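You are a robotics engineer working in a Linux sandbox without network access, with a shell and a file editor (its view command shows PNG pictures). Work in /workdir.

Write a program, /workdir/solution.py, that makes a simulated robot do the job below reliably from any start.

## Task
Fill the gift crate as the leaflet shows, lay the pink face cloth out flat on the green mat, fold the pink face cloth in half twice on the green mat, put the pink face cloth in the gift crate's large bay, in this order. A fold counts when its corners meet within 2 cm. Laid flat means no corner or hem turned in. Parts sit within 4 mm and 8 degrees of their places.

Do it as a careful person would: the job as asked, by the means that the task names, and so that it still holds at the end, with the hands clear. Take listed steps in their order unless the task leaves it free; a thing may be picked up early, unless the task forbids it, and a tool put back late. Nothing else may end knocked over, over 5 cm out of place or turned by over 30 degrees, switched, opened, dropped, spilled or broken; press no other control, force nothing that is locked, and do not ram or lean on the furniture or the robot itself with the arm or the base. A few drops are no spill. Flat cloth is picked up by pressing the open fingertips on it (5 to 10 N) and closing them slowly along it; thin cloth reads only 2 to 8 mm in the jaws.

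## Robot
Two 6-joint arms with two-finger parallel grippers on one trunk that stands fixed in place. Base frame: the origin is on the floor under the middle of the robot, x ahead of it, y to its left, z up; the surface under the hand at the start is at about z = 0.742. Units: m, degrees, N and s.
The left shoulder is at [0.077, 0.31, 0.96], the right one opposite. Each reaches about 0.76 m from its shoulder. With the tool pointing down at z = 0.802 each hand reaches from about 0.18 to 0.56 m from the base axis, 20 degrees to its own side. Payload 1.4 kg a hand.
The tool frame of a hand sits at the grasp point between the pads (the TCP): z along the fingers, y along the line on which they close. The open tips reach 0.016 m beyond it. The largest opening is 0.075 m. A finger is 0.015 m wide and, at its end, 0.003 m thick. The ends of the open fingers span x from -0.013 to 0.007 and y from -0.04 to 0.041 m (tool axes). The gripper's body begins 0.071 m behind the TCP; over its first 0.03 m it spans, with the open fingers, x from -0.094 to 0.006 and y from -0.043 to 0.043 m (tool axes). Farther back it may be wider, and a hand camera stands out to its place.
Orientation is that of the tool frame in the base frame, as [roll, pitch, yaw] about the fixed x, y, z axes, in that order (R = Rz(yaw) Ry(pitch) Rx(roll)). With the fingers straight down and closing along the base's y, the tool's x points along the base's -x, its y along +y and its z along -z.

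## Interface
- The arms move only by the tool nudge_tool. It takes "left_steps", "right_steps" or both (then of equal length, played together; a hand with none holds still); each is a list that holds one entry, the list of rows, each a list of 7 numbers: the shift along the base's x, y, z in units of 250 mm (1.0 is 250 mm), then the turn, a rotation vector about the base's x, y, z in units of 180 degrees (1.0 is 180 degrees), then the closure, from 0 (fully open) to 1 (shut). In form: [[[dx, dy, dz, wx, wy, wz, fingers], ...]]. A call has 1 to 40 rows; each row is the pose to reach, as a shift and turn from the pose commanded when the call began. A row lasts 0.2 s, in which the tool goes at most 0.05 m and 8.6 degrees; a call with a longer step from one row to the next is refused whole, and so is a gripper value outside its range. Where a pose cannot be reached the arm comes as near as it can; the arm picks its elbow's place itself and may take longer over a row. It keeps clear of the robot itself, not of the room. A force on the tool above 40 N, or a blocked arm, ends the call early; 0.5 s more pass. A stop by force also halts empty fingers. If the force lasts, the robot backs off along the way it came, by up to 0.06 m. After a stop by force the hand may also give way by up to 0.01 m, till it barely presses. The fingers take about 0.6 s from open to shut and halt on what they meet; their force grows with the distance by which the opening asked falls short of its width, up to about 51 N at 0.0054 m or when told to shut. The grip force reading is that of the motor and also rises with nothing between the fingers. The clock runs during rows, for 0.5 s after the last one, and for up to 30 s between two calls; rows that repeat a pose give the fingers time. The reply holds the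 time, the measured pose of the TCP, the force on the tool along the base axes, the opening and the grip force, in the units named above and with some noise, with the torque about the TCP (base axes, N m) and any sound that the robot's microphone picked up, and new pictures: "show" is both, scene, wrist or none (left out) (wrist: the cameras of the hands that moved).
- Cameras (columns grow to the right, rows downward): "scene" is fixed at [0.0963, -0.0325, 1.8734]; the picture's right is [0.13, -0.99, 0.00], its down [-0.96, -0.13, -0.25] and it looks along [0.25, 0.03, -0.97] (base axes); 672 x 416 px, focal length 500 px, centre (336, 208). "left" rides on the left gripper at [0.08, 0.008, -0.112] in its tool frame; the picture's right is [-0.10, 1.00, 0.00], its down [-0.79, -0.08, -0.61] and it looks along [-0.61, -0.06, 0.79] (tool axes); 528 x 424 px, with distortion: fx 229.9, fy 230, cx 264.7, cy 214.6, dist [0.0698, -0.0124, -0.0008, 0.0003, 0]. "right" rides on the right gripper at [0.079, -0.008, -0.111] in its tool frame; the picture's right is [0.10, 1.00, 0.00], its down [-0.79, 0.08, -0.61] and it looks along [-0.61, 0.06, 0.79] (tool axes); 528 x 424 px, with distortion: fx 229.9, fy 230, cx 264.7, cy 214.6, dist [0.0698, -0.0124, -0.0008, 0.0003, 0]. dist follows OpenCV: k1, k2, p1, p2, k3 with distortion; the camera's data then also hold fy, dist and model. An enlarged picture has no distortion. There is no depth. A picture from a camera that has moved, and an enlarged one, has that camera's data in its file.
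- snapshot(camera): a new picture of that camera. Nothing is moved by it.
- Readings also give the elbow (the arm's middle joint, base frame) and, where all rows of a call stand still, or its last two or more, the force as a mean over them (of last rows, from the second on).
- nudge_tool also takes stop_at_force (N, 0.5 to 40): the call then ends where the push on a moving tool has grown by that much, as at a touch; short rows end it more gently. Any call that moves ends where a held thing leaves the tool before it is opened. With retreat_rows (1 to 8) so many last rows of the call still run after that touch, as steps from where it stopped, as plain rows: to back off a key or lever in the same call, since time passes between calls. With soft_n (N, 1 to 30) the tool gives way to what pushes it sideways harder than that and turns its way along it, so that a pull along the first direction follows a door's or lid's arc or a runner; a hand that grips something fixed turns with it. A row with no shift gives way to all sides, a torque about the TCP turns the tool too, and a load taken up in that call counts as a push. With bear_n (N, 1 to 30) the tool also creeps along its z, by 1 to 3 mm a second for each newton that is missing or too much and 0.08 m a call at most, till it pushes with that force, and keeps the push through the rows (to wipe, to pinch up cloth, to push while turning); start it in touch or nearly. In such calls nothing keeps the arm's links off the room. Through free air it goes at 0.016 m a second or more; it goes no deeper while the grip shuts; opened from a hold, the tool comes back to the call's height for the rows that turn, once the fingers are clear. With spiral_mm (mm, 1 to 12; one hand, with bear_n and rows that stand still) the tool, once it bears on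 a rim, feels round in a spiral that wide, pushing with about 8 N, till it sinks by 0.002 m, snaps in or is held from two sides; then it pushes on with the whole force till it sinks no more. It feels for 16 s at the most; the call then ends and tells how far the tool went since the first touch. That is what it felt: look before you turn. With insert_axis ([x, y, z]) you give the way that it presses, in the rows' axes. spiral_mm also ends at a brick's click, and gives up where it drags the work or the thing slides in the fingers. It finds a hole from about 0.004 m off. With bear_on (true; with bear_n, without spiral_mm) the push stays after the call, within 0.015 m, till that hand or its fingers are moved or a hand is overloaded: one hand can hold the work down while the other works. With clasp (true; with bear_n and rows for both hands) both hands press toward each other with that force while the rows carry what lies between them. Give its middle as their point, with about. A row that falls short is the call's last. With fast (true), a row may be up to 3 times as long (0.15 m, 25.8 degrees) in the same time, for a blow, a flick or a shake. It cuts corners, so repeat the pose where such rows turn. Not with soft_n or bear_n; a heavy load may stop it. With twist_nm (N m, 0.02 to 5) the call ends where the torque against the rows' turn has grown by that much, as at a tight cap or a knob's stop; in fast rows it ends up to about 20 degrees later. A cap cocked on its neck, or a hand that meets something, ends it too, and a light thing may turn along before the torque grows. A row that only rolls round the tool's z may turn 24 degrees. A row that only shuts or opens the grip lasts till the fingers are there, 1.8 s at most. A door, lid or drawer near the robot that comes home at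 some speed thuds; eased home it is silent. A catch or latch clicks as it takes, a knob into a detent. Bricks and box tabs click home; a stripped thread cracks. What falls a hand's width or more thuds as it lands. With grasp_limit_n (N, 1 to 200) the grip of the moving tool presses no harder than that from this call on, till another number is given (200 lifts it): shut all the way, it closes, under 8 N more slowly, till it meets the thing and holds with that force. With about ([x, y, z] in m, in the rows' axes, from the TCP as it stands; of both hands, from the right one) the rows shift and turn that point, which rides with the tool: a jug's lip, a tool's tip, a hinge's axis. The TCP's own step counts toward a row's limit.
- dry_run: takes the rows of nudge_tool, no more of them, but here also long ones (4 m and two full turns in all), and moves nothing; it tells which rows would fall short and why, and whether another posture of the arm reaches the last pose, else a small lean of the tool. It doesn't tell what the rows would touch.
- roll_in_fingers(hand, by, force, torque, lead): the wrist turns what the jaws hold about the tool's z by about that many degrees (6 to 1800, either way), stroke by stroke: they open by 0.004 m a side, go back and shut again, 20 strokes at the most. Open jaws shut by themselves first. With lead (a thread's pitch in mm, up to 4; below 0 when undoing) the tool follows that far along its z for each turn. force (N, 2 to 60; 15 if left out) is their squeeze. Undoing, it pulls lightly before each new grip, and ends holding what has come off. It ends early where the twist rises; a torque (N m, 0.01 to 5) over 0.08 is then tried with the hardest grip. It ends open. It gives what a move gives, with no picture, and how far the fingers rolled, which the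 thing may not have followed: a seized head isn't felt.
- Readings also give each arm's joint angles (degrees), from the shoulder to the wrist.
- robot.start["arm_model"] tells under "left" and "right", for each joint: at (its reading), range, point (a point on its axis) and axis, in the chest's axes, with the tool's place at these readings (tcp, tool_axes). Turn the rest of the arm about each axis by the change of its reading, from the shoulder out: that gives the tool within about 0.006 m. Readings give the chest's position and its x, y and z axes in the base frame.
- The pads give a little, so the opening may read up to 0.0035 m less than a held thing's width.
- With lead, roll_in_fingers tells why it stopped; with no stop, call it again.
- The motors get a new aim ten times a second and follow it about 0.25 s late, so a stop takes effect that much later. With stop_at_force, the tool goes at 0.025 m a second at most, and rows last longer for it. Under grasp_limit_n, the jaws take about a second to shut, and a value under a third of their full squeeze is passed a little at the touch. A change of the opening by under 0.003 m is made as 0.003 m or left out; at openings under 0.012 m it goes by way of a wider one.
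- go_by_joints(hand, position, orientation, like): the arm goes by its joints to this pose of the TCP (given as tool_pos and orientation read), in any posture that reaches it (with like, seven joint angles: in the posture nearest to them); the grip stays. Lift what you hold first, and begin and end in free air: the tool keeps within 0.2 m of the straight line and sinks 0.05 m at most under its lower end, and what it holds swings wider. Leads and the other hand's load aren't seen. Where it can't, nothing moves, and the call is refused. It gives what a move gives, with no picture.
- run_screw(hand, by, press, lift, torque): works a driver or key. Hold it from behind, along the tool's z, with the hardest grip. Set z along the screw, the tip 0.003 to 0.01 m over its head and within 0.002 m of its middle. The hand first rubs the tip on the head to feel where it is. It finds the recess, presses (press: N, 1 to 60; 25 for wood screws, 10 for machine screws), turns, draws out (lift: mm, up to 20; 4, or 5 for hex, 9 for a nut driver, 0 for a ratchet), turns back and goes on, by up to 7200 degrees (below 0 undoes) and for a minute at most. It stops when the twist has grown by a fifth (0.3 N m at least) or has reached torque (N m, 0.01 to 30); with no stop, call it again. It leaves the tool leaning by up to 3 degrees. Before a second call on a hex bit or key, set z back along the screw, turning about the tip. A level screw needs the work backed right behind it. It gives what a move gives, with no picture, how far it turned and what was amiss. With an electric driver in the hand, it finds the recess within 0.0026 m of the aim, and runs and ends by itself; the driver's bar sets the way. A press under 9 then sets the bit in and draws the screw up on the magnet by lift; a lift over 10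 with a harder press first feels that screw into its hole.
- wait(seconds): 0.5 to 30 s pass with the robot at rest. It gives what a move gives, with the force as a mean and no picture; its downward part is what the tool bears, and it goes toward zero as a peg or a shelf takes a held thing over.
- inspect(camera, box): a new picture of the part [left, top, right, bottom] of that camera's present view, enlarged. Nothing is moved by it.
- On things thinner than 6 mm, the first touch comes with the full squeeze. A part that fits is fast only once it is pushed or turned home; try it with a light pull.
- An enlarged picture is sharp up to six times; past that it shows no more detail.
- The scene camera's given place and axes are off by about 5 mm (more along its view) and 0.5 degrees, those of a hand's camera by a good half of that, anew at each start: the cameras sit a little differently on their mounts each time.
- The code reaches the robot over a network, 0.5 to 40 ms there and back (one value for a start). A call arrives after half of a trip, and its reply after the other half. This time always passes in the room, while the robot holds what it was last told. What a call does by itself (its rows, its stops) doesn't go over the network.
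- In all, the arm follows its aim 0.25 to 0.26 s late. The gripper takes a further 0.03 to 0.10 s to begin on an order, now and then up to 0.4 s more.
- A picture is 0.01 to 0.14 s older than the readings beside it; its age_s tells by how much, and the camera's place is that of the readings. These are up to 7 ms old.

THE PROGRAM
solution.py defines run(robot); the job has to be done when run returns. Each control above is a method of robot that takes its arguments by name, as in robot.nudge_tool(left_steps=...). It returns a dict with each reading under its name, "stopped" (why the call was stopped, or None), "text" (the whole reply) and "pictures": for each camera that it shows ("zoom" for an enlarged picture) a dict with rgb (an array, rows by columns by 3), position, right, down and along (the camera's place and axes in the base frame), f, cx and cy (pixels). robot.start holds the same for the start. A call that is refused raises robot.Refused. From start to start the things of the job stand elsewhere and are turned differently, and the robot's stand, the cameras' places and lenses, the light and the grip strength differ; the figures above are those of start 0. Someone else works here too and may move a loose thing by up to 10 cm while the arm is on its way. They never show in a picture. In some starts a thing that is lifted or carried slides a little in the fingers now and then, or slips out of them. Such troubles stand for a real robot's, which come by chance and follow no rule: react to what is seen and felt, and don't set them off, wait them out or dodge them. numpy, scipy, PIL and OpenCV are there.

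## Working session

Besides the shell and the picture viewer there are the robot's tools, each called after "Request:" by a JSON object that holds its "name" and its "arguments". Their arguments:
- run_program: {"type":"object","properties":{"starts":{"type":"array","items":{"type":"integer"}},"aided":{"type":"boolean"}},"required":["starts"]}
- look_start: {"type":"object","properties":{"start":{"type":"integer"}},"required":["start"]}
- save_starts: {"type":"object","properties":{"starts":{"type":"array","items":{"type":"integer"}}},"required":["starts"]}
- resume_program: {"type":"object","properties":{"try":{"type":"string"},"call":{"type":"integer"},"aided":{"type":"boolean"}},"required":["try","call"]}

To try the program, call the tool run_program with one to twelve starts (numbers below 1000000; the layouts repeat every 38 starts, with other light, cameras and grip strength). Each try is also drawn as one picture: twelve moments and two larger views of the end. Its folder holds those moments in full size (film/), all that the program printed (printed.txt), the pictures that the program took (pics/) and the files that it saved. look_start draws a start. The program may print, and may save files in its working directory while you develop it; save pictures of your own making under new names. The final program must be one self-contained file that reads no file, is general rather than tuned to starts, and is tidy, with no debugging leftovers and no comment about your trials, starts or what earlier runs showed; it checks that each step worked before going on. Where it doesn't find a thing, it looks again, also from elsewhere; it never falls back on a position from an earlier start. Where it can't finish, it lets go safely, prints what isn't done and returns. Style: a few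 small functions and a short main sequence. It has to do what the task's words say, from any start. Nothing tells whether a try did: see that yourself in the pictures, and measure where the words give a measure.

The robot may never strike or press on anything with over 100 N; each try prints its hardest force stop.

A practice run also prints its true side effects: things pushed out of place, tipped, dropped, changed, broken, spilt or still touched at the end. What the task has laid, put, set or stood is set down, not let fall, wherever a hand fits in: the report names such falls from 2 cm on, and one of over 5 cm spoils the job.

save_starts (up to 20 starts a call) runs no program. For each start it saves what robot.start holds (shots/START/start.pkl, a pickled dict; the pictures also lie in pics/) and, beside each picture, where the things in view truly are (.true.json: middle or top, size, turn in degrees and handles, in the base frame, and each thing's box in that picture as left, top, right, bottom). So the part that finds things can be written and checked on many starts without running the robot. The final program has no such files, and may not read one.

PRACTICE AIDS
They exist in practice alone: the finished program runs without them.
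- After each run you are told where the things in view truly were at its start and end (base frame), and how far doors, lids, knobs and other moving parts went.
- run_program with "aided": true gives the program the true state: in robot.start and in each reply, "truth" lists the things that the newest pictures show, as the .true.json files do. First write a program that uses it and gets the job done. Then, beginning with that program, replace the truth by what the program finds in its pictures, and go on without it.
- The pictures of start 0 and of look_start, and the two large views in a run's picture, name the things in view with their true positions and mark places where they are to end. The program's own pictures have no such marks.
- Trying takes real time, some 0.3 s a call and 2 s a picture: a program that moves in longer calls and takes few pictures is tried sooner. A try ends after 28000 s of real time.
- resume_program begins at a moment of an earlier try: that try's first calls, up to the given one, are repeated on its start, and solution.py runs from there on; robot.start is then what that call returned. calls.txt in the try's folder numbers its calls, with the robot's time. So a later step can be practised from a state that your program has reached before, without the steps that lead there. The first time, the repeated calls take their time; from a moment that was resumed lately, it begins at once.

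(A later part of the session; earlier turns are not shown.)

Request:
{"name": "run_program", "arguments": {"starts": [4,8,11,13,27,29,33,6]}}

```text
start 4: the program ran to its end; ended at 53 s after 30 calls; force stops 0; side effects: none; picture: runs/019_start4/film.png
truly, at the start (base frame, m): soap dish middle [0.257, 0.253, 0.751], turned 109.0 degrees; round soap middle [0.393, 0.225, 0.752], turned -92.0 degrees; bath oil vial middle [0.593, 0.218, 0.776], turned 136.0 degrees; salt jar middle [0.742, 0.125, 0.773], turned 13.0 degrees; pink face cloth middle [0.388, -0.007, 0.763], its own corners [[0.368, 0.066, 0.751], [0.338, -0.034, 0.745], [0.452, -0.13, 0.745], [0.428, 0.087, 0.747]], 34% lying open; green mat top [0.383, -0.025, 0.742], turned 90.0 degrees; gift crate's large bay top [0.402, -0.35, 0.745], turned 90.0 degrees; yellow cap middle [0.262, 0.441, 0.753], turned -90.0 degrees; green cap middle [0.303, 0.441, 0.753], turned -90.0 degrees; pink cap middle [0.262, 0.4, 0.753], turned -90.0 degrees; yellow cap middle [0.303, 0.4, 0.753], turned -90.0 degrees; pink cap middle [0.344, 0.441, 0.753], turned -90.0 degrees; green cap middle [0.262, 0.359, 0.753], turned -90.0 degrees; green cap middle [0.344, 0.4, 0.753], turned -90.0 degrees; cap tray middle [0.303, 0.4, 0.744], turned -90.0 degrees; yellow cap middle [0.303, 0.359, 0.753], turned -90.0 degrees
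truly, at the end (base frame, m): soap dish middle [0.257, 0.253, 0.751], turned 109.0 degrees; round soap middle [0.393, 0.225, 0.752], turned -92.0 degrees; bath oil vial middle [0.593, 0.218, 0.776], turned 136.0 degrees; pink face cloth middle [0.388, -0.007, 0.763], its own corners [[0.368, 0.066, 0.751], [0.338, -0.034, 0.745], [0.452, -0.13, 0.745], [0.428, 0.087, 0.747]], 34% lying open; green mat top [0.383, -0.025, 0.742], turned 90.0 degrees; gift crate's large bay top [0.402, -0.35, 0.745], turned 90.0 degrees; lavender soap middle [0.318, -0.545, 0.752], turned -86.0 degrees; yellow cap middle [0.262, 0.441, 0.753], turned -90.0 degrees; green cap middle [0.303, 0.441, 0.753], turned -90.0 degrees; pink cap middle [0.262, 0.4, 0.753], turned -90.0 degrees; pink cap middle [0.344, 0.441, 0.753], turned -90.0 degrees; brown soap box left front ear middle [0.271, -0.659, 0.741], turned to 0.0 degrees (shut 90.0, open 0.0); yellow cap middle [0.303, 0.4, 0.753], turned -90.0 degrees; cap tray middle [0.303, 0.4, 0.744], turned -90.0 degrees; green cap middle [0.344, 0.4, 0.753], turned -90.0 degrees; lip balm display middle [0.413, 0.6, 0.782], turned -90.0 degrees
truly, parts that move: brown soap box left front ear turns from 90 (shut) to 0 (open) degrees: 0 at the start, 0 to 0 on the way, 0 at the end; brown soap box inner wall turns from 90 (shut) to 0 (open) degrees: 0 at the start, 0 to 0 on the way, 0 at the end; brown soap box front wall turns from 90 (shut) to 0 (open) degrees: -0 at the start, -0 to -0 on the way, -0 at the end

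start 8: the program ran to its end; ended at 46 s after 30 calls; force stops 0; side effects: none; picture: runs/019_start8/film.png
truly, at the start (base frame, m): soap dish middle [0.407, 0.204, 0.753], turned 116.0 degrees; round soap middle [0.756, 0.125, 0.752], turned -179.0 degrees; bath oil vial middle [0.496, 0.268, 0.776], turned -126.0 degrees; salt jar middle [0.567, 0.231, 0.773], turned 65.0 degrees; pink face cloth middle [0.471, -0.034, 0.761], its own corners [[0.468, 0.029, 0.748], [0.404, -0.033, 0.745], [0.483, -0.179, 0.745], [0.564, 0.024, 0.749]], 38% lying open; green mat top [0.483, -0.025, 0.742], turned 90.0 degrees; gift crate's large bay top [0.502, -0.35, 0.745], turned 90.0 degrees; yellow cap middle [0.362, 0.441, 0.753], turned -90.0 degrees; pink cap middle [0.362, 0.4, 0.753], turned -90.0 degrees; green cap middle [0.362, 0.359, 0.753], turned -90.0 degrees; green cap middle [0.403, 0.441, 0.753], turned -90.0 degrees; yellow cap middle [0.403, 0.4, 0.753], turned -90.0 degrees; yellow cap middle [0.403, 0.359, 0.753], turned -90.0 degrees; cap tray middle [0.403, 0.4, 0.744], turned -90.0 degrees; pink cap middle [0.444, 0.441, 0.753], turned -90.0 degrees; green cap middle [0.444, 0.4, 0.753], turned -90.0 degrees
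truly, at the end (base frame, m): soap dish middle [0.407, 0.204, 0.753], turned 116.0 degrees; round soap middle [0.756, 0.125, 0.752], turned -179.0 degrees; bath oil vial middle [0.496, 0.268, 0.776], turned -126.0 degrees; salt jar middle [0.567, 0.231, 0.773], turned 65.0 degrees; pink face cloth middle [0.471, -0.034, 0.761], its own corners [[0.468, 0.029, 0.748], [0.404, -0.033, 0.745], [0.483, -0.179, 0.745], [0.564, 0.024, 0.749]], 38% lying open; green mat top [0.483, -0.025, 0.742], turned 90.0 degrees; gift crate's large bay top [0.502, -0.35, 0.745], turned 90.0 degrees; yellow cap middle [0.362, 0.441, 0.753], turned -90.0 degrees; lavender soap middle [0.418, -0.545, 0.752], turned -86.0 degrees; brown soap box left front ear middle [0.371, -0.659, 0.741], turned to 0.0 degrees (shut 90.0, open 0.0); pink cap middle [0.362, 0.4, 0.753], turned -90.0 degrees; green cap middle [0.403, 0.441, 0.753], turned -90.0 degrees; green cap middle [0.362, 0.359, 0.753], turned -90.0 degrees; yellow cap middle [0.403, 0.4, 0.753], turned -90.0 degrees; cap tray middle [0.403, 0.4, 0.744], turned -90.0 degrees; pink cap middle [0.444, 0.441, 0.753], turned -90.0 degrees
truly, parts that move: brown soap box left front ear turns from 90 (shut) to 0 (open) degrees: 0 at the start, 0 to 0 on the way, 0 at the end; brown soap box inner wall turns from 90 (shut) to 0 (open) degrees: 0 at the start, 0 to 0 on the way, 0 at the end; brown soap box wall top turns from 90 (shut) to 0 (open) degrees: 0 at the start, 0 to 0 on the way, 0 at the end; brown soap box left side turns from 90 (shut) to 0 (open) degrees: 0 at the start, 0 to 0 on the way, 0 at the end; brown soap box front wall turns from 90 (shut) to 0 (open) degrees: -0 at the start, -0 to -0 on the way, -0 at the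 end

start 11: the program ran to its end; ended at 51 s after 30 calls; force stops 0; side effects: none; picture: runs/019_start11/film.png
truly, at the start (base frame, m): soap dish middle [0.631, 0.273, 0.751], turned 56.0 degrees; round soap middle [0.284, 0.191, 0.752], turned -61.0 degrees; bath oil vial middle [0.533, 0.142, 0.776], turned -20.0 degrees; salt jar middle [0.451, 0.182, 0.773], turned 38.0 degrees; pink face cloth middle [0.409, -0.062, 0.761], its own corners [[0.38, 0.018, 0.751], [0.351, -0.087, 0.745], [0.477, -0.186, 0.745], [0.448, 0.028, 0.749]], 36% lying open; green mat top [0.383, -0.075, 0.742], turned 90.0 degrees; gift crate's large bay top [0.402, -0.4, 0.745], turned 90.0 degrees; yellow cap middle [0.262, 0.391, 0.753], turned -90.0 degrees; green cap middle [0.303, 0.391, 0.753], turned -90.0 degrees; pink cap middle [0.344, 0.391, 0.753], turned -90.0 degrees; pink cap middle [0.262, 0.35, 0.753], turned -90.0 degrees; yellow cap middle [0.303, 0.35, 0.753], turned -90.0 degrees; green cap middle [0.344, 0.35, 0.753], turned -90.0 degrees; cap tray middle [0.303, 0.35, 0.744], turned -90.0 degrees; gift crate middle [0.358, -0.4, 0.756], turned -90.0 degrees; green cap middle [0.262, 0.309, 0.753], turned -90.0 degrees
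truly, at the end (base frame, m): soap dish middle [0.631, 0.273, 0.751], turned 56.0 degrees; round soap middle [0.284, 0.191, 0.752], turned -61.0 degrees; bath oil vial middle [0.533, 0.142, 0.776], turned -20.0 degrees; salt jar middle [0.451, 0.182, 0.773], turned 38.0 degrees; pink face cloth middle [0.409, -0.062, 0.761], its own corners [[0.38, 0.018, 0.751], [0.351, -0.087, 0.745], [0.477, -0.186, 0.745], [0.448, 0.028, 0.749]], 36% lying open; green mat top [0.383, -0.075, 0.742], turned 90.0 degrees; gift crate's large bay top [0.402, -0.4, 0.745], turned 90.0 degrees; lavender soap middle [0.318, -0.595, 0.752], turned -86.0 degrees; yellow cap middle [0.262, 0.391, 0.753], turned -90.0 degrees; mint lip balm middle [0.322, 0.704, 0.776], turned -40.0 degrees; green cap middle [0.303, 0.391, 0.753], turned -90.0 degrees; gift crate middle [0.358, -0.4, 0.756], turned -90.0 degrees; lip balm display middle [0.413, 0.55, 0.782], turned -90.0 degrees; pink cap middle [0.344, 0.391, 0.753], turned -90.0 degrees; rose lip balm middle [0.368, 0.704, 0.776], turned -40.0 degrees; pink cap middle [0.262, 0.35, 0.753], turned -90.0 degrees
truly, parts that move: brown soap box left front ear turns from 90 (shut) to 0 (open) degrees: 0 at the start, 0 to 0 on the way, 0 at the end; brown soap box left side turns from 90 (shut) to 0 (open) degrees: 0 at the start, 0 to 0 on the way, 0 at the end; brown soap box inner wall turns from 90 (shut) to 0 (open) degrees: 0 at the start, 0 to 0 on the way, 0 at the end; brown soap box left back ear turns from 90 (shut) to 0 (open) degrees: 0 at the start, 0 to 0 on the way, 0 at the end

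start 13: the program ran to its end; ended at 54 s after 37 calls; force stops 0; side effects: none; picture: runs/019_start13/film.png
truly, at the start (base frame, m): soap dish middle [0.196, 0.313, 0.753], turned 130.0 degrees; round soap middle [0.33, 0.342, 0.752], turned 73.0 degrees; bath oil vial middle [0.426, 0.308, 0.776], turned 99.0 degrees; salt jar middle [0.512, 0.381, 0.773], turned 44.0 degrees; pink face cloth middle [0.343, 0.135, 0.763], its own corners [[0.346, 0.21, 0.751], [0.288, 0.128, 0.745], [0.366, 0.0, 0.745], [0.409, 0.211, 0.747]], 34% lying open; green mat top [0.333, 0.075, 0.742], turned 90.0 degrees; gift crate's large bay top [0.352, -0.25, 0.745], turned 90.0 degrees; pink cap middle [0.212, 0.5, 0.753], turned -90.0 degrees; yellow cap middle [0.212, 0.541, 0.753], turned -90.0 degrees; yellow cap middle [0.253, 0.5, 0.753], turned -90.0 degrees; green cap middle [0.253, 0.541, 0.753], turned -90.0 degrees; green cap middle [0.212, 0.459, 0.753], turned -90.0 degrees; yellow cap middle [0.253, 0.459, 0.753], turned -90.0 degrees; green cap middle [0.294, 0.5, 0.753], turned -90.0 degrees; pink cap middle [0.294, 0.541, 0.753], turned -90.0 degrees; cap tray middle [0.253, 0.5, 0.744], turned -90.0 degrees
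truly, at the end (base frame, m): soap dish middle [0.196, 0.313, 0.753], turned 130.0 degrees; round soap middle [0.33, 0.342, 0.752], turned 73.0 degrees; bath oil vial middle [0.426, 0.308, 0.776], turned 99.0 degrees; salt jar middle [0.512, 0.381, 0.773], turned 44.0 degrees; pink face cloth middle [0.343, 0.135, 0.763], its own corners [[0.346, 0.21, 0.751], [0.288, 0.128, 0.745], [0.366, 0.0, 0.745], [0.409, 0.211, 0.747]], 34% lying open; green mat top [0.333, 0.075, 0.742], turned 90.0 degrees; green cap middle [0.253, 0.541, 0.753], turned -90.0 degrees; yellow cap middle [0.212, 0.541, 0.753], turned -90.0 degrees; yellow cap middle [0.253, 0.5, 0.753], turned -90.0 degrees; pink cap middle [0.212, 0.5, 0.753], turned -90.0 degrees; pink cap middle [0.294, 0.541, 0.753], turned -90.0 degrees; green cap middle [0.294, 0.5, 0.753], turned -90.0 degrees; yellow cap middle [0.253, 0.459, 0.753], turned -90.0 degrees; brown soap box left front ear middle [0.221, -0.559, 0.741], turned to 0.0 degrees (shut 90.0, open 0.0); green cap middle [0.212, 0.459, 0.753], turned -90.0 degrees; cap tray middle [0.253, 0.5, 0.744], turned -90.0 degrees
truly, parts that move: brown soap box left front ear turns from 90 (shut) to 0 (open) degrees: 0 at the start, 0 to 0 on the way, 0 at the end; brown soap box left side turns from 90 (shut) to 0 (open) degrees: 0 at the start, 0 to 0 on the way, 0 at the end; brown soap box front wall turns from 90 (shut) to 0 (open) degrees: -0 at the start, -0 to -0 on the way, -0 at the end; brown soap box wall top turns from 90 (shut) to 0 (open) degrees: 0 at the start, 0 to 0 on the way, 0 at the end; brown soap box inner wall turns from 90 (shut) to 0 (open) degrees: 0 at the start, 0 to 0 on the way, 0 at the end; brown soap box left back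 ear turns from 90 (shut) to 0 (open) degrees: 0 at the start, 0 to 0 on the way, 0 at the end; brown soap box back wall turns from 90 (shut) to 0 (open) degrees: -0 at the start, -0 to -0 on the way, -0 at the end; brown soap box left lid wing turns from 90 (shut) to 0 (open) degrees: 0 at the start, 0 to 0 on the way, 0 at the end

start 27: the program ran to its end; ended at 48 s after 30 calls; force stops 0; side effects: none; picture: runs/019_start27/film.png
truly, at the start (base frame, m): soap dish middle [0.494, 0.304, 0.751], turned -80.0 degrees; round soap middle [0.356, 0.231, 0.752], turned -76.0 degrees; bath oil vial middle [0.426, 0.264, 0.776], turned -132.0 degrees; salt jar middle [0.225, 0.239, 0.773], turned -41.0 degrees; pink face cloth middle [0.313, -0.004, 0.764], its own corners [[0.333, 0.067, 0.746], [0.261, 0.009, 0.745], [0.324, -0.141, 0.745], [0.392, 0.061, 0.748]], 34% lying open; green mat top [0.333, -0.025, 0.742], turned 90.0 degrees; gift crate's large bay top [0.352, -0.35, 0.745], turned 90.0 degrees; gift crate middle [0.308, -0.35, 0.756], turned -90.0 degrees; pink cap middle [0.294, 0.359, 0.753], turned -90.0 degrees; yellow cap middle [0.253, 0.359, 0.753], turned -90.0 degrees; display sign middle [0.408, 0.4, 0.78], turned -90.0 degrees; gift leaflet middle [0.656, -0.013, 0.873], turned -84.0 degrees; green cap middle [0.294, 0.4, 0.753], turned -90.0 degrees; yellow cap middle [0.253, 0.4, 0.753], turned -90.0 degrees; cap tray middle [0.253, 0.4, 0.744], turned -90.0 degrees; sign rest middle [0.408, 0.4, 0.749], turned -90.0 degrees
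truly, at the end (base frame, m): soap dish middle [0.494, 0.304, 0.751], turned -80.0 degrees; round soap middle [0.356, 0.231, 0.752], turned -76.0 degrees; bath oil vial middle [0.426, 0.264, 0.776], turned -132.0 degrees; salt jar middle [0.225, 0.239, 0.773], turned -41.0 degrees; pink face cloth middle [0.313, -0.004, 0.764], its own corners [[0.333, 0.067, 0.746], [0.261, 0.009, 0.745], [0.324, -0.141, 0.745], [0.392, 0.061, 0.748]], 34% lying open; green mat top [0.333, -0.025, 0.742], turned 90.0 degrees; gift crate's large bay top [0.352, -0.35, 0.745], turned 90.0 degrees; lavender soap middle [0.268, -0.545, 0.752], turned -86.0 degrees; pink cap middle [0.294, 0.441, 0.753], turned -90.0 degrees; yellow cap middle [0.253, 0.4, 0.753], turned -90.0 degrees; brown soap box left front ear middle [0.221, -0.659, 0.741], turned to 0.0 degrees (shut 90.0, open 0.0); lip balm display middle [0.363, 0.6, 0.782], turned -90.0 degrees; charcoal soap middle [0.378, -0.55, 0.752], turned -95.0 degrees; green cap middle [0.294, 0.4, 0.753], turned -90.0 degrees; cap tray middle [0.253, 0.4, 0.744], turned -90.0 degrees; brown soap box left side middle [0.316, -0.659, 0.741], turned to 0.0 degrees (shut 90.0, open 0.0)
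truly, parts that move: brown soap box left side turns from 90 (shut) to 0 (open) degrees: 0 at the start, 0 to 0 on the way, 0 at the end; brown soap box left back ear turns from 90 (shut) to 0 (open) degrees: 0 at the start, 0 to 0 on the way, 0 at the end; brown soap box left front ear turns from 90 (shut) to 0 (open) degrees: 0 at the start, 0 to 0 on the way, 0 at the end

start 29: the program ran to its end; ended at 55 s after 30 calls; force stops 0; side effects: none; picture: runs/019_start29/film.png
truly, at the start (base frame, m): soap dish middle [0.243, 0.233, 0.751], turned 139.0 degrees; round soap middle [0.515, 0.211, 0.752], turned -173.0 degrees; bath oil vial middle [0.584, 0.266, 0.776], turned 112.0 degrees; salt jar middle [0.364, 0.246, 0.773], turned 28.0 degrees; pink face cloth middle [0.336, -0.077, 0.763], its own corners [[0.309, -0.001, 0.746], [0.286, -0.106, 0.745], [0.415, -0.193, 0.745], [0.374, 0.021, 0.747]], 34% lying open; green mat top [0.333, -0.025, 0.742], turned 90.0 degrees; gift crate's large bay top [0.352, -0.35, 0.745], turned 90.0 degrees; gift crate middle [0.308, -0.35, 0.756], turned -90.0 degrees; pink cap middle [0.294, 0.359, 0.753], turned -90.0 degrees; yellow cap middle [0.253, 0.359, 0.753], turned -90.0 degrees; display sign middle [0.408, 0.4, 0.78], turned -90.0 degrees; green cap middle [0.294, 0.4, 0.753], turned -90.0 degrees; yellow cap middle [0.253, 0.4, 0.753], turned -90.0 degrees; cap tray middle [0.253, 0.4, 0.744], turned -90.0 degrees; sign rest middle [0.408, 0.4, 0.749], turned -90.0 degrees; pink cap middle [0.294, 0.441, 0.753], turned -90.0 degrees
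truly, at the end (base frame, m): soap dish middle [0.243, 0.233, 0.751], turned 139.0 degrees; round soap middle [0.515, 0.211, 0.752], turned -173.0 degrees; bath oil vial middle [0.584, 0.266, 0.776], turned 112.0 degrees; salt jar middle [0.364, 0.246, 0.773], turned 28.0 degrees; pink face cloth middle [0.336, -0.077, 0.763], its own corners [[0.309, -0.001, 0.746], [0.286, -0.106, 0.745], [0.415, -0.193, 0.745], [0.374, 0.021, 0.747]], 34% lying open; green mat top [0.333, -0.025, 0.742], turned 90.0 degrees; gift crate's large bay top [0.352, -0.35, 0.745], turned 90.0 degrees; lavender soap middle [0.268, -0.545, 0.752], turned -86.0 degrees; yellow cap middle [0.212, 0.441, 0.753], turned -90.0 degrees; green cap middle [0.253, 0.441, 0.753], turned -90.0 degrees; pink cap middle [0.294, 0.441, 0.753], turned -90.0 degrees; charcoal soap middle [0.378, -0.55, 0.752], turned -95.0 degrees; lip balm display middle [0.363, 0.6, 0.782], turned -90.0 degrees; pink cap middle [0.212, 0.4, 0.753], turned -90.0 degrees; yellow cap middle [0.253, 0.4, 0.753], turned -90.0 degrees; gift crate middle [0.308, -0.35, 0.756], turned -90.0 degrees
truly, parts that move: brown soap box left front ear turns from 90 (shut) to 0 (open) degrees: 0 at the start, 0 to 0 on the way, 0 at the end; brown soap box left side turns from 90 (shut) to 0 (open) degrees: 0 at the start, 0 to 0 on the way, 0 at the end; brown soap box front wall turns from 90 (shut) to 0 (open) degrees: -0 at the start, -0 to -0 on the way, -0 at the end; brown soap box wall top turns from 90 (shut) to 0 (open) degrees: 0 at the start, 0 to 0 on the way, 0 at the end; brown soap box left back ear turns from 90 (shut) to 0 (open) degrees: 0 at the start, 0 to 0 on the way, 0 at the end

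start 33: the program ran to its end; ended at 48 s after 37 calls; force stops 0; side effects: none; picture: runs/019_start33/film.png
truly, at the start (base frame, m): soap dish middle [0.242, -0.017, 0.751], turned 75.0 degrees; round soap middle [0.348, -0.019, 0.752], turned -78.0 degrees; bath oil vial middle [0.686, -0.092, 0.776], turned 169.0 degrees; salt jar middle [0.489, 0.018, 0.773], turned 175.0 degrees; pink face cloth middle [0.404, -0.218, 0.763], its own corners [[0.381, -0.143, 0.751], [0.354, -0.247, 0.745], [0.472, -0.34, 0.745], [0.444, -0.123, 0.747]], 34% lying open; green mat top [0.383, -0.275, 0.742], turned 90.0 degrees; gift crate's large bay top [0.402, -0.6, 0.745], turned 90.0 degrees; lip balm display middle [0.413, 0.35, 0.782], turned -90.0 degrees; mint lip balm middle [0.322, 0.504, 0.776], turned -40.0 degrees; rose lip balm middle [0.368, 0.504, 0.776], turned -40.0 degrees; green cap middle [0.303, 0.191, 0.753], turned -90.0 degrees; pink cap middle [0.344, 0.191, 0.753], turned -90.0 degrees; yellow cap middle [0.262, 0.191, 0.753], turned -90.0 degrees; honey lip balm middle [0.414, 0.504, 0.776], turned 10.0 degrees; honey lip balm middle [0.322, 0.55, 0.776], turned -90.0 degrees; yellow cap middle [0.303, 0.15, 0.753], turned -90.0 degrees
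truly, at the end (base frame, m): soap dish middle [0.242, -0.017, 0.751], turned 75.0 degrees; round soap middle [0.348, -0.019, 0.752], turned -78.0 degrees; bath oil vial middle [0.686, -0.092, 0.776], turned 169.0 degrees; salt jar middle [0.489, 0.018, 0.773], turned 175.0 degrees; pink face cloth middle [0.404, -0.218, 0.763], its own corners [[0.381, -0.143, 0.751], [0.354, -0.247, 0.745], [0.472, -0.34, 0.745], [0.444, -0.123, 0.747]], 34% lying open; green mat top [0.383, -0.275, 0.742], turned 90.0 degrees; gift crate's large bay top [0.402, -0.6, 0.745], turned 90.0 degrees; honey lip balm middle [0.322, 0.55, 0.776], turned -90.0 degrees; mint lip balm middle [0.322, 0.504, 0.776], turned -40.0 degrees; rose lip balm middle [0.368, 0.504, 0.776], turned -40.0 degrees; honey lip balm middle [0.368, 0.596, 0.776], turned -40.0 degrees; gift crate middle [0.358, -0.6, 0.756], turned -90.0 degrees; filling block middle [0.368, 0.55, 0.75], turned -90.0 degrees; rose lip balm middle [0.414, 0.55, 0.776], turned 10.0 degrees; honey lip balm middle [0.414, 0.504, 0.776], turned 10.0 degrees; lip balm display middle [0.413, 0.35, 0.782], turned -90.0 degrees

start 6: the program ran to its end; ended at 54 s after 30 calls; force stops 0; side effects: none; picture: runs/019_start6/film.png
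truly, at the start (base frame, m): soap dish middle [0.278, 0.391, 0.751], turned 120.0 degrees; round soap middle [0.375, 0.4, 0.752], turned -64.0 degrees; bath oil vial middle [0.546, 0.437, 0.776], turned -114.0 degrees; salt jar middle [0.454, 0.386, 0.773], turned 95.0 degrees; pink face cloth middle [0.415, 0.166, 0.763], its own corners [[0.432, 0.231, 0.748], [0.364, 0.167, 0.745], [0.438, 0.024, 0.745], [0.468, 0.24, 0.746]], 34% lying open; green mat top [0.383, 0.125, 0.742], turned 90.0 degrees; gift crate's large bay top [0.402, -0.2, 0.745], turned 90.0 degrees; green cap middle [0.262, 0.509, 0.753], turned -90.0 degrees; pink cap middle [0.262, 0.55, 0.753], turned -90.0 degrees; yellow cap middle [0.262, 0.591, 0.753], turned -90.0 degrees; yellow cap middle [0.303, 0.509, 0.753], turned -90.0 degrees; yellow cap middle [0.303, 0.55, 0.753], turned -90.0 degrees; green cap middle [0.303, 0.591, 0.753], turned -90.0 degrees; cap tray middle [0.303, 0.55, 0.744], turned -90.0 degrees; pink cap middle [0.344, 0.509, 0.753], turned -90.0 degrees; green cap middle [0.344, 0.55, 0.753], turned -90.0 degrees
truly, at the end (base frame, m): soap dish middle [0.278, 0.391, 0.751], turned 120.0 degrees; round soap middle [0.375, 0.4, 0.752], turned -64.0 degrees; bath oil vial middle [0.546, 0.437, 0.776], turned -114.0 degrees; salt jar middle [0.454, 0.386, 0.773], turned 95.0 degrees; pink face cloth middle [0.415, 0.166, 0.763], its own corners [[0.432, 0.231, 0.748], [0.364, 0.167, 0.745], [0.438, 0.024, 0.745], [0.468, 0.24, 0.746]], 34% lying open; green mat top [0.383, 0.125, 0.742], turned 90.0 degrees; gift crate's large bay top [0.402, -0.2, 0.745], turned 90.0 degrees; pink cap middle [0.262, 0.55, 0.753], turned -90.0 degrees; green cap middle [0.262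, 0.509, 0.753], turned -90.0 degrees; yellow cap middle [0.262, 0.591, 0.753], turned -90.0 degrees; yellow cap middle [0.303, 0.55, 0.753], turned -90.0 degrees; yellow cap middle [0.303, 0.509, 0.753], turned -90.0 degrees; green cap middle [0.303, 0.591, 0.753], turned -90.0 degrees; brown soap box left front ear middle [0.271, -0.509, 0.741], turned to 0.0 degrees (shut 90.0, open 0.0); brown soap box inner wall middle [0.227, -0.62, 0.741], turned to 0.0 degrees (shut 90.0, open 0.0); brown soap box wall top middle [0.25, -0.62, 0.741], turned to 0.0 degrees (shut 90.0, open 0.0)
truly, parts that move: brown soap box inner wall turns from 90 (shut) to 0 (open) degrees: 0 at the start, 0 to 0 on the way, 0 at the end; brown soap box wall top turns from 90 (shut) to 0 (open) degrees: 0 at the start, 0 to 0 on the way, 0 at the end; brown soap box front wall turns from 90 (shut) to 0 (open) degrees: -0 at the start, -0 to -0 on the way, -0 at the end; brown soap box left back ear turns from 90 (shut) to 0 (open) degrees: 0 at the start, 0 to 0 on the way, 0 at the end; brown soap box back wall turns from 90 (shut) to 0 (open) degrees: -0 at the start, -0 to -0 on the way, -0 at the end; brown soap box left front ear turns from 90 (shut) to 0 (open) degrees: 0 at the start, 0 to 0 on the way, 0 at the end
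```

```bash
cd /workdir; tail -n 5 runs/019*/log.txt
```

```text
==> runs/019_start11/log.txt <==
calls 30 51.3

==> runs/019_start13/log.txt <==
calls 37 53.9

==> runs/019_start27/log.txt <==
calls 30 47.5

==> runs/019_start29/log.txt <==
calls 30 55.2

==> runs/019_start33/log.txt <==
calls 37 48.1

==> runs/019_start4/log.txt <==
calls 30 53.2

==> runs/019_start6/log.txt <==
calls 30 53.9

==> runs/019_start8/log.txt <==
calls 30 46.2
```

```bash
cd /workdir && ls && wc -l src/*.py dev/*.py
```

```text
__pycache__
dev
mk.sh
pics
runs
shots
solution.py
src
start0
tmp
   91 src/a_geometry.py
  215 src/b_view.py
  159 src/c_arm.py
  308 src/d_rig.py
   29 src/e_things.py
   60 dev/base.py
   45 dev/cl.py
   41 dev/dbg.py
   19 dev/e1.py
    3 dev/e10.py
   16 dev/e11.py
   12 dev/e12.py
   20 dev/e2.py
   13 dev/e3.py
   12 dev/e4.py
   10 dev/e5.py
   15 dev/e6.py
   21 dev/e7.py
   17 dev/e8.py
   17 dev/e9.py
   37 dev/kin.py
 1160 total
```

```bash
cd /workdir && cat src/a_geometry.py src/b_view.py
```

```text
"""Fill the gift crate, then spread the face cloth, fold it twice and lay it in the crate's large bay."""
import itertools
from dataclasses import dataclass, field, replace

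import cv2
import numpy as np
from scipy import ndimage
from scipy.optimize import least_squares
from scipy.spatial.transform import Rotation

TABLE_Z, MAT_Z = 0.740, 0.742
MAT_SIZE = np.array([0.376, 0.406])
UP = np.array([0.0, 0.0, 1.0])
TIP = 0.016  # from the grasp point to the fingertips
OPEN = 0.075


class Trouble(Exception):
    """A step cannot be finished."""


# ---------------------------------------------------------------- geometry

def rot(vector):
    return cv2.Rodrigues(np.asarray(vector, float))[0]


def rotvec(matrix):
    return Rotation.from_matrix(matrix).as_rotvec()


def spin(degrees):
    return rot(np.radians(degrees) * UP)


def unit(v):
    return v / (np.linalg.norm(v, axis=-1, keepdims=True) + 1e-12)


def length(v):
    return np.linalg.norm(v, axis=-1)


def wrap(degrees, period=360.0):
    return (degrees + period / 2) % period - period / 2


def bearing(v):
    return np.degrees(np.arctan2(v[1], v[0]))


def heading(degrees):
    return np.array([np.cos(np.radians(degrees)), np.sin(np.radians(degrees))])


def at(xy, z):
    """Points of the plane at height z."""
    xy = np.asarray(xy, float)[..., :2]
    return np.concatenate([xy, np.broadcast_to(z, xy.shape[:-1])[..., None]], -1)


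def fingers_down(yaw, lean=0.0):
    """Tool axes with the jaws level, the camera behind as seen along yaw, and the fingers leaning ahead."""
    return spin(yaw) @ rot([0, -np.radians(lean), 0]) @ np.diag([-1.0, 1.0, -1.0])


def rectangle(size, centre=(0, 0), yaw=0.0):
    """Corners, counterclockwise."""
    return np.array([[-1, -1], [1, -1], [1, 1], [-1, 1]]) * np.asarray(size) / 2 @ spin(yaw)[:2, :2].T + centre


def polyline(corners, count, closed=True):
    """Points along the sides of a polygon, each with its direction: an array (n, 2, 3)."""
    ends = np.roll(corners, -1, 0) if closed else corners[1:]
    steps = (np.arange(count)[:, None] + 1) / (count + 1)
    return np.concatenate([np.stack([a + steps * (b - a), np.tile(unit(b - a), (count, 1))], 1)
                           for a, b in zip(corners, ends)])


def ring(centre, radius, count, first=0.0, last=360.0):
    """Points of a level circle, counterclockwise, each with its direction."""
    a = np.radians(first + (last - first) * (np.arange(count) + 0.5) / count)
    out = np.stack([np.cos(a), np.sin(a), 0 * a], 1)
    return np.stack([centre + radius * out, np.cross(UP, out)], 1)


def placed(edges, position, axes):
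    moved = edges @ axes.T
    moved[:, 0] += position
    return moved


# ---------------------------------------------------------------- pictures

@dataclass
class View:
    """A picture without distortion, its camera's pose, the colour of the table, and a mask of what is hidden."""
    rgb: np.ndarray
    position: np.ndarray
    axes: np.ndarray
    f: float
    centre: np.ndarray
    white: np.ndarray = None
    hidden: np.ndarray = None

    def project(self, points):
        local = (np.asarray(points) - self.position) @ self.axes
        return self.centre + self.f * local[..., :2] / np.maximum(local[..., 2:], 1e-3)

    def rays(self, pixels):
        return at((np.asarray(pixels) - self.centre) / self.f, 1.0) @ self.axes.T

    def on_plane(self, pixels, z):
        rays = self.rays(pixels)
        return self.position + rays * (z - self.position[2]) / np.minimum(rays[..., 2:], -1e-3)

    def sample(self, image, pixels):
        """The image's values at these pixels, of any shape."""
        flat = np.clip(pixels.reshape(-1, 2), -9, 9999).astype(np.float32)
        rows = np.resize(flat, (-(-len(flat) // 512), 512, 2))
        values = cv2.remap(image, rows, None, cv2.INTER_LINEAR, borderMode=cv2.BORDER_REPLICATE)
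        return values.reshape(-1, *image.shape[2:])[:len(flat)].reshape(*pixels.shape[:-1], *image.shape[2:])

    def shows(self, pixels):
        inside = ((pixels > 1) & (pixels < np.array(self.rgb.shape[1::-1]) - 2)).all(-1)
        return inside & (self.sample(self.hidden, pixels) == 0)

    def tint(self, rgb):
        """Log red/green, log blue/green and log brightness, all relative to the table."""
        return log_colour(rgb) - self.white

    def shifted(self, twist, pivot):
        turn = rot(twist[3:])
        return replace(self, position=pivot + twist[:3] + turn @ (self.position - pivot), axes=turn @ self.axes)

    def covered(self, pieces, margin):
        """A mask of what these convex bodies cover, grown by margin pixels."""
        mask = np.zeros(self.rgb.shape[:2], np.uint8)
        for piece in pieces:
            if ((piece - self.position) @ self.axes[:, 2]).max() > 0:
                cv2.fillConvexPoly(mask, cv2.convexHull(self.project(piece).clip(-9000, 9000).astype(np.int32)), 1)
        return cv2.dilate(mask, disc(margin))

    def without(self, pieces):
        return replace(self, hidden=self.hidden | self.covered(pieces, self.f / 100))


def disc(radius):
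    return cv2.getStructuringElement(cv2.MORPH_ELLIPSE, (2 * int(radius) + 1,) * 2)


def log_colour(rgb):
    r, g, b = np.moveaxis(np.log(np.maximum(rgb, 0) + 4), -1, 0)
    return np.stack([r - g, b - g, g], -1)


def table_white(rgb, last):
    """The colour of the table: the bright, nearly grey part of a picture. Without one, the last known tint."""
    colour = log_colour(rgb[::4, ::4]).reshape(-1, 3)
    reach = 0.2 if last is None else 0.09
    tint = np.array([0.05, -0.11]) if last is None else last[:2]
    grey = colour[(length(colour[:, :2] - tint) < reach) & (colour[:, 2] > np.percentile(colour[:, 2], 60))
                  & (colour[:, 2] > 4.4) & (colour[:, 2] < 5.5)]
    if len(grey) > 0.04 * len(colour):
        return np.median(grey, 0)
    return np.r_[tint, 5.0 if last is None else last[2]]


def ramp(value, zero, one):
    return np.clip((value - zero) / (one - zero), 0, 1)


def has_hue(c, low, high):
    """How surely a tint is coloured, with a hue in this range: 0 is yellowish green, 90 is red, -135 is blue."""
    hue = np.degrees(np.arctan2(c[..., 0], -c[..., 1]))
    return ramp(length(c[..., :2]), 0.1, 0.18) * ramp(hue, low - 3, low + 3) * ramp(hue, high + 3, high - 3)


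def is_green(c):
    return ramp(c[..., 0], -0.1, -0.2) * ramp(c[..., 1], 0.12, 0.04)


def is_pink(c):
    return has_hue(c, 76, 125)


def is_yellow(c):
    return has_hue(c, -2, 21)


def is_wood(c):
    return has_hue(c, 20, 40)


def is_brown(c):
    return has_hue(c, 35, 68) * ramp(c[..., 2], -0.25, -0.45)


def is_blue(c):
    return has_hue(c, -170, -112)


def is_black(c):
    return ramp(length(c[..., :2]), 0.3, 0.2) * ramp(c[..., 2], -0.7, -1.0)


def is_table(c):
    return ramp(length(c[..., :2]), 0.16, 0.1) * ramp(c[..., 2], -0.9, -0.6)


def is_ground(c):
    return np.maximum(is_table(c), is_green(c))


@dataclass
class Fit:
    """Parameters that lay an outline on a picture's edges."""
    x: np.ndarray
    information: np.ndarray
    seen: np.ndarray
    met: np.ndarray

    @property
    def share(self):
        return self.met.sum() / max(self.seen.sum(), 1)


def edge_profiles(view, pixels, normals, reach, judge):
    """How much each place along each normal looks like the wanted edge: (n, 2 * reach + 1)."""
    steps = np.arange(-reach - 4, reach + 5)
    line = pixels[:, None] + steps[:, None] * normals[:, None]
    side = normals[:, None, ::-1] * [1, -1]
    rgb = np.mean([view.sample(view.rgb, line + k * side) for k in (-2, -1, 0, 1, 2)], 0)
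    rgb = ndimage.gaussian_filter1d(rgb, 0.7, axis=1)
    inside, outside = rgb[:, :-8], rgb[:, 8:]
    slope = length(rgb[:, 5:-3] - rgb[:, 3:-5]) / length(inside + outside + 20)
    visible = view.shows(line)
    visible = visible[:, :-8] & visible[:, 8:]
    return slope * judge(view.tint(inside), view.tint(outside)) * visible, visible[:, reach]


def fit_outline(view, outline, doubt, judge, contrast=0.03):
    """Lay outline(x) on the picture's edges, for x of about zero with the covariance doubt.

    outline(x) gives pairs of pixels, a point and its neighbour along the edge, with the inside to the left.
    judge(inside, outside) weighs an edge by the colours on its sides.
    """
    root = np.linalg.cholesky(doubt)
    size = len(doubt)

    def linearise(z):
        pairs = outline(root @ z)
        normals = unit(pairs[:, 1] - pairs[:, 0])[:, ::-1] * [-1, 1]
        slopes = [((outline(root @ (z + 0.01 * e))[:, 0] - pairs[:, 0]) * normals).sum(1) * 100 for e in np.eye(size)]
        return pairs[:, 0], normals, np.array(slopes).T

    z = np.zeros(size)
    pixels, normals, slopes = linearise(z)
    usable = view.shows(pixels)
    if not usable.any():
        return Fit(z, np.zeros((size, size)), usable, usable)
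    reach = int(np.clip(3 * np.percentile(length(slopes[usable]), 80), 6, 90))
    strength = np.tanh(edge_profiles(view, pixels, normals, reach, judge)[0] / (2 * contrast))
    z = search_profiles(strength, slopes)
    for reach in (6, 4, 3):
        pixels, normals, slopes = linearise(z)
        strength, seen = edge_profiles(view, pixels, normals, reach, judge)
        peak = strength[:, 1:-1].argmax(1) + 1
        before, best, after = (strength[np.arange(len(peak)), peak + k] for k in (-1, 0, 1))
        offset = peak - reach + np.clip((after - before) / (4 * best - 2 * (after + before) + 1e-9), -1, 1)
        trust = ramp(best, 0.4 * contrast, contrast) * (best >= np.maximum(before, after))
        step = np.zeros(size)
        for _ in range(6):
            miss = offset - slopes @ step
            weight = trust / (1 + (miss / (reach / 4)) ** 2) ** 2
            information = slopes.T @ (weight[:, None] * slopes) / 2
            step = np.linalg.solve(information + np.eye(size), slopes.T @ (weight * offset) / 2 - z)
        z = z + step
    inverse = np.linalg.inv(root)
    return Fit(root @ z, inverse.T @ information @ inverse, seen, seen & (trust > 0.5) & (abs(miss) < 1.5))


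def search_profiles(strength, slopes):
    """The parameters (in standard deviations) under which most points lie on edges, by a narrowing random search."""
    random = np.random.default_rng(0)
    count, size = slopes.shape
    reach = strength.shape[1] // 2
    live = strength.max(1) > 0.2
    if live.sum() < 3:
        return np.zeros(size)
    strength, slopes = strength[live], slopes[live]
    tries = random.normal(size=(3000, size)) * 1.3
    for blur in np.geomspace(max(reach / 6, 1.5), 0.8, 8):
        wide = ndimage.gaussian_filter1d(ndimage.maximum_filter1d(strength, 2 * int(blur) + 1), blur / 2)
        wide[:, [0, -1]] = 0
        index = np.clip(np.rint(tries @ slopes.T).astype(int) + reach, 0, 2 * reach)
        score = wide[np.arange(len(wide)), index].sum(1) - 0.004 * len(wide) * (tries ** 2).sum(1)
        best = tries[np.argsort(-score)[:100]]
        jitter = np.linalg.inv(np.eye(size) * 4 + slopes.T @ slopes / len(slopes) * size / blur ** 2)
        tries = np.concatenate([best, np.repeat(best, 14, 0) + random.multivariate_normal(np.zeros(size), jitter, 1400)])
    return best[0]


def pixel_pairs(view, edges):
    return view.project(np.stack([edges[:, 0], edges[:, 0] + 0.001 * edges[:, 1]], 1))
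```

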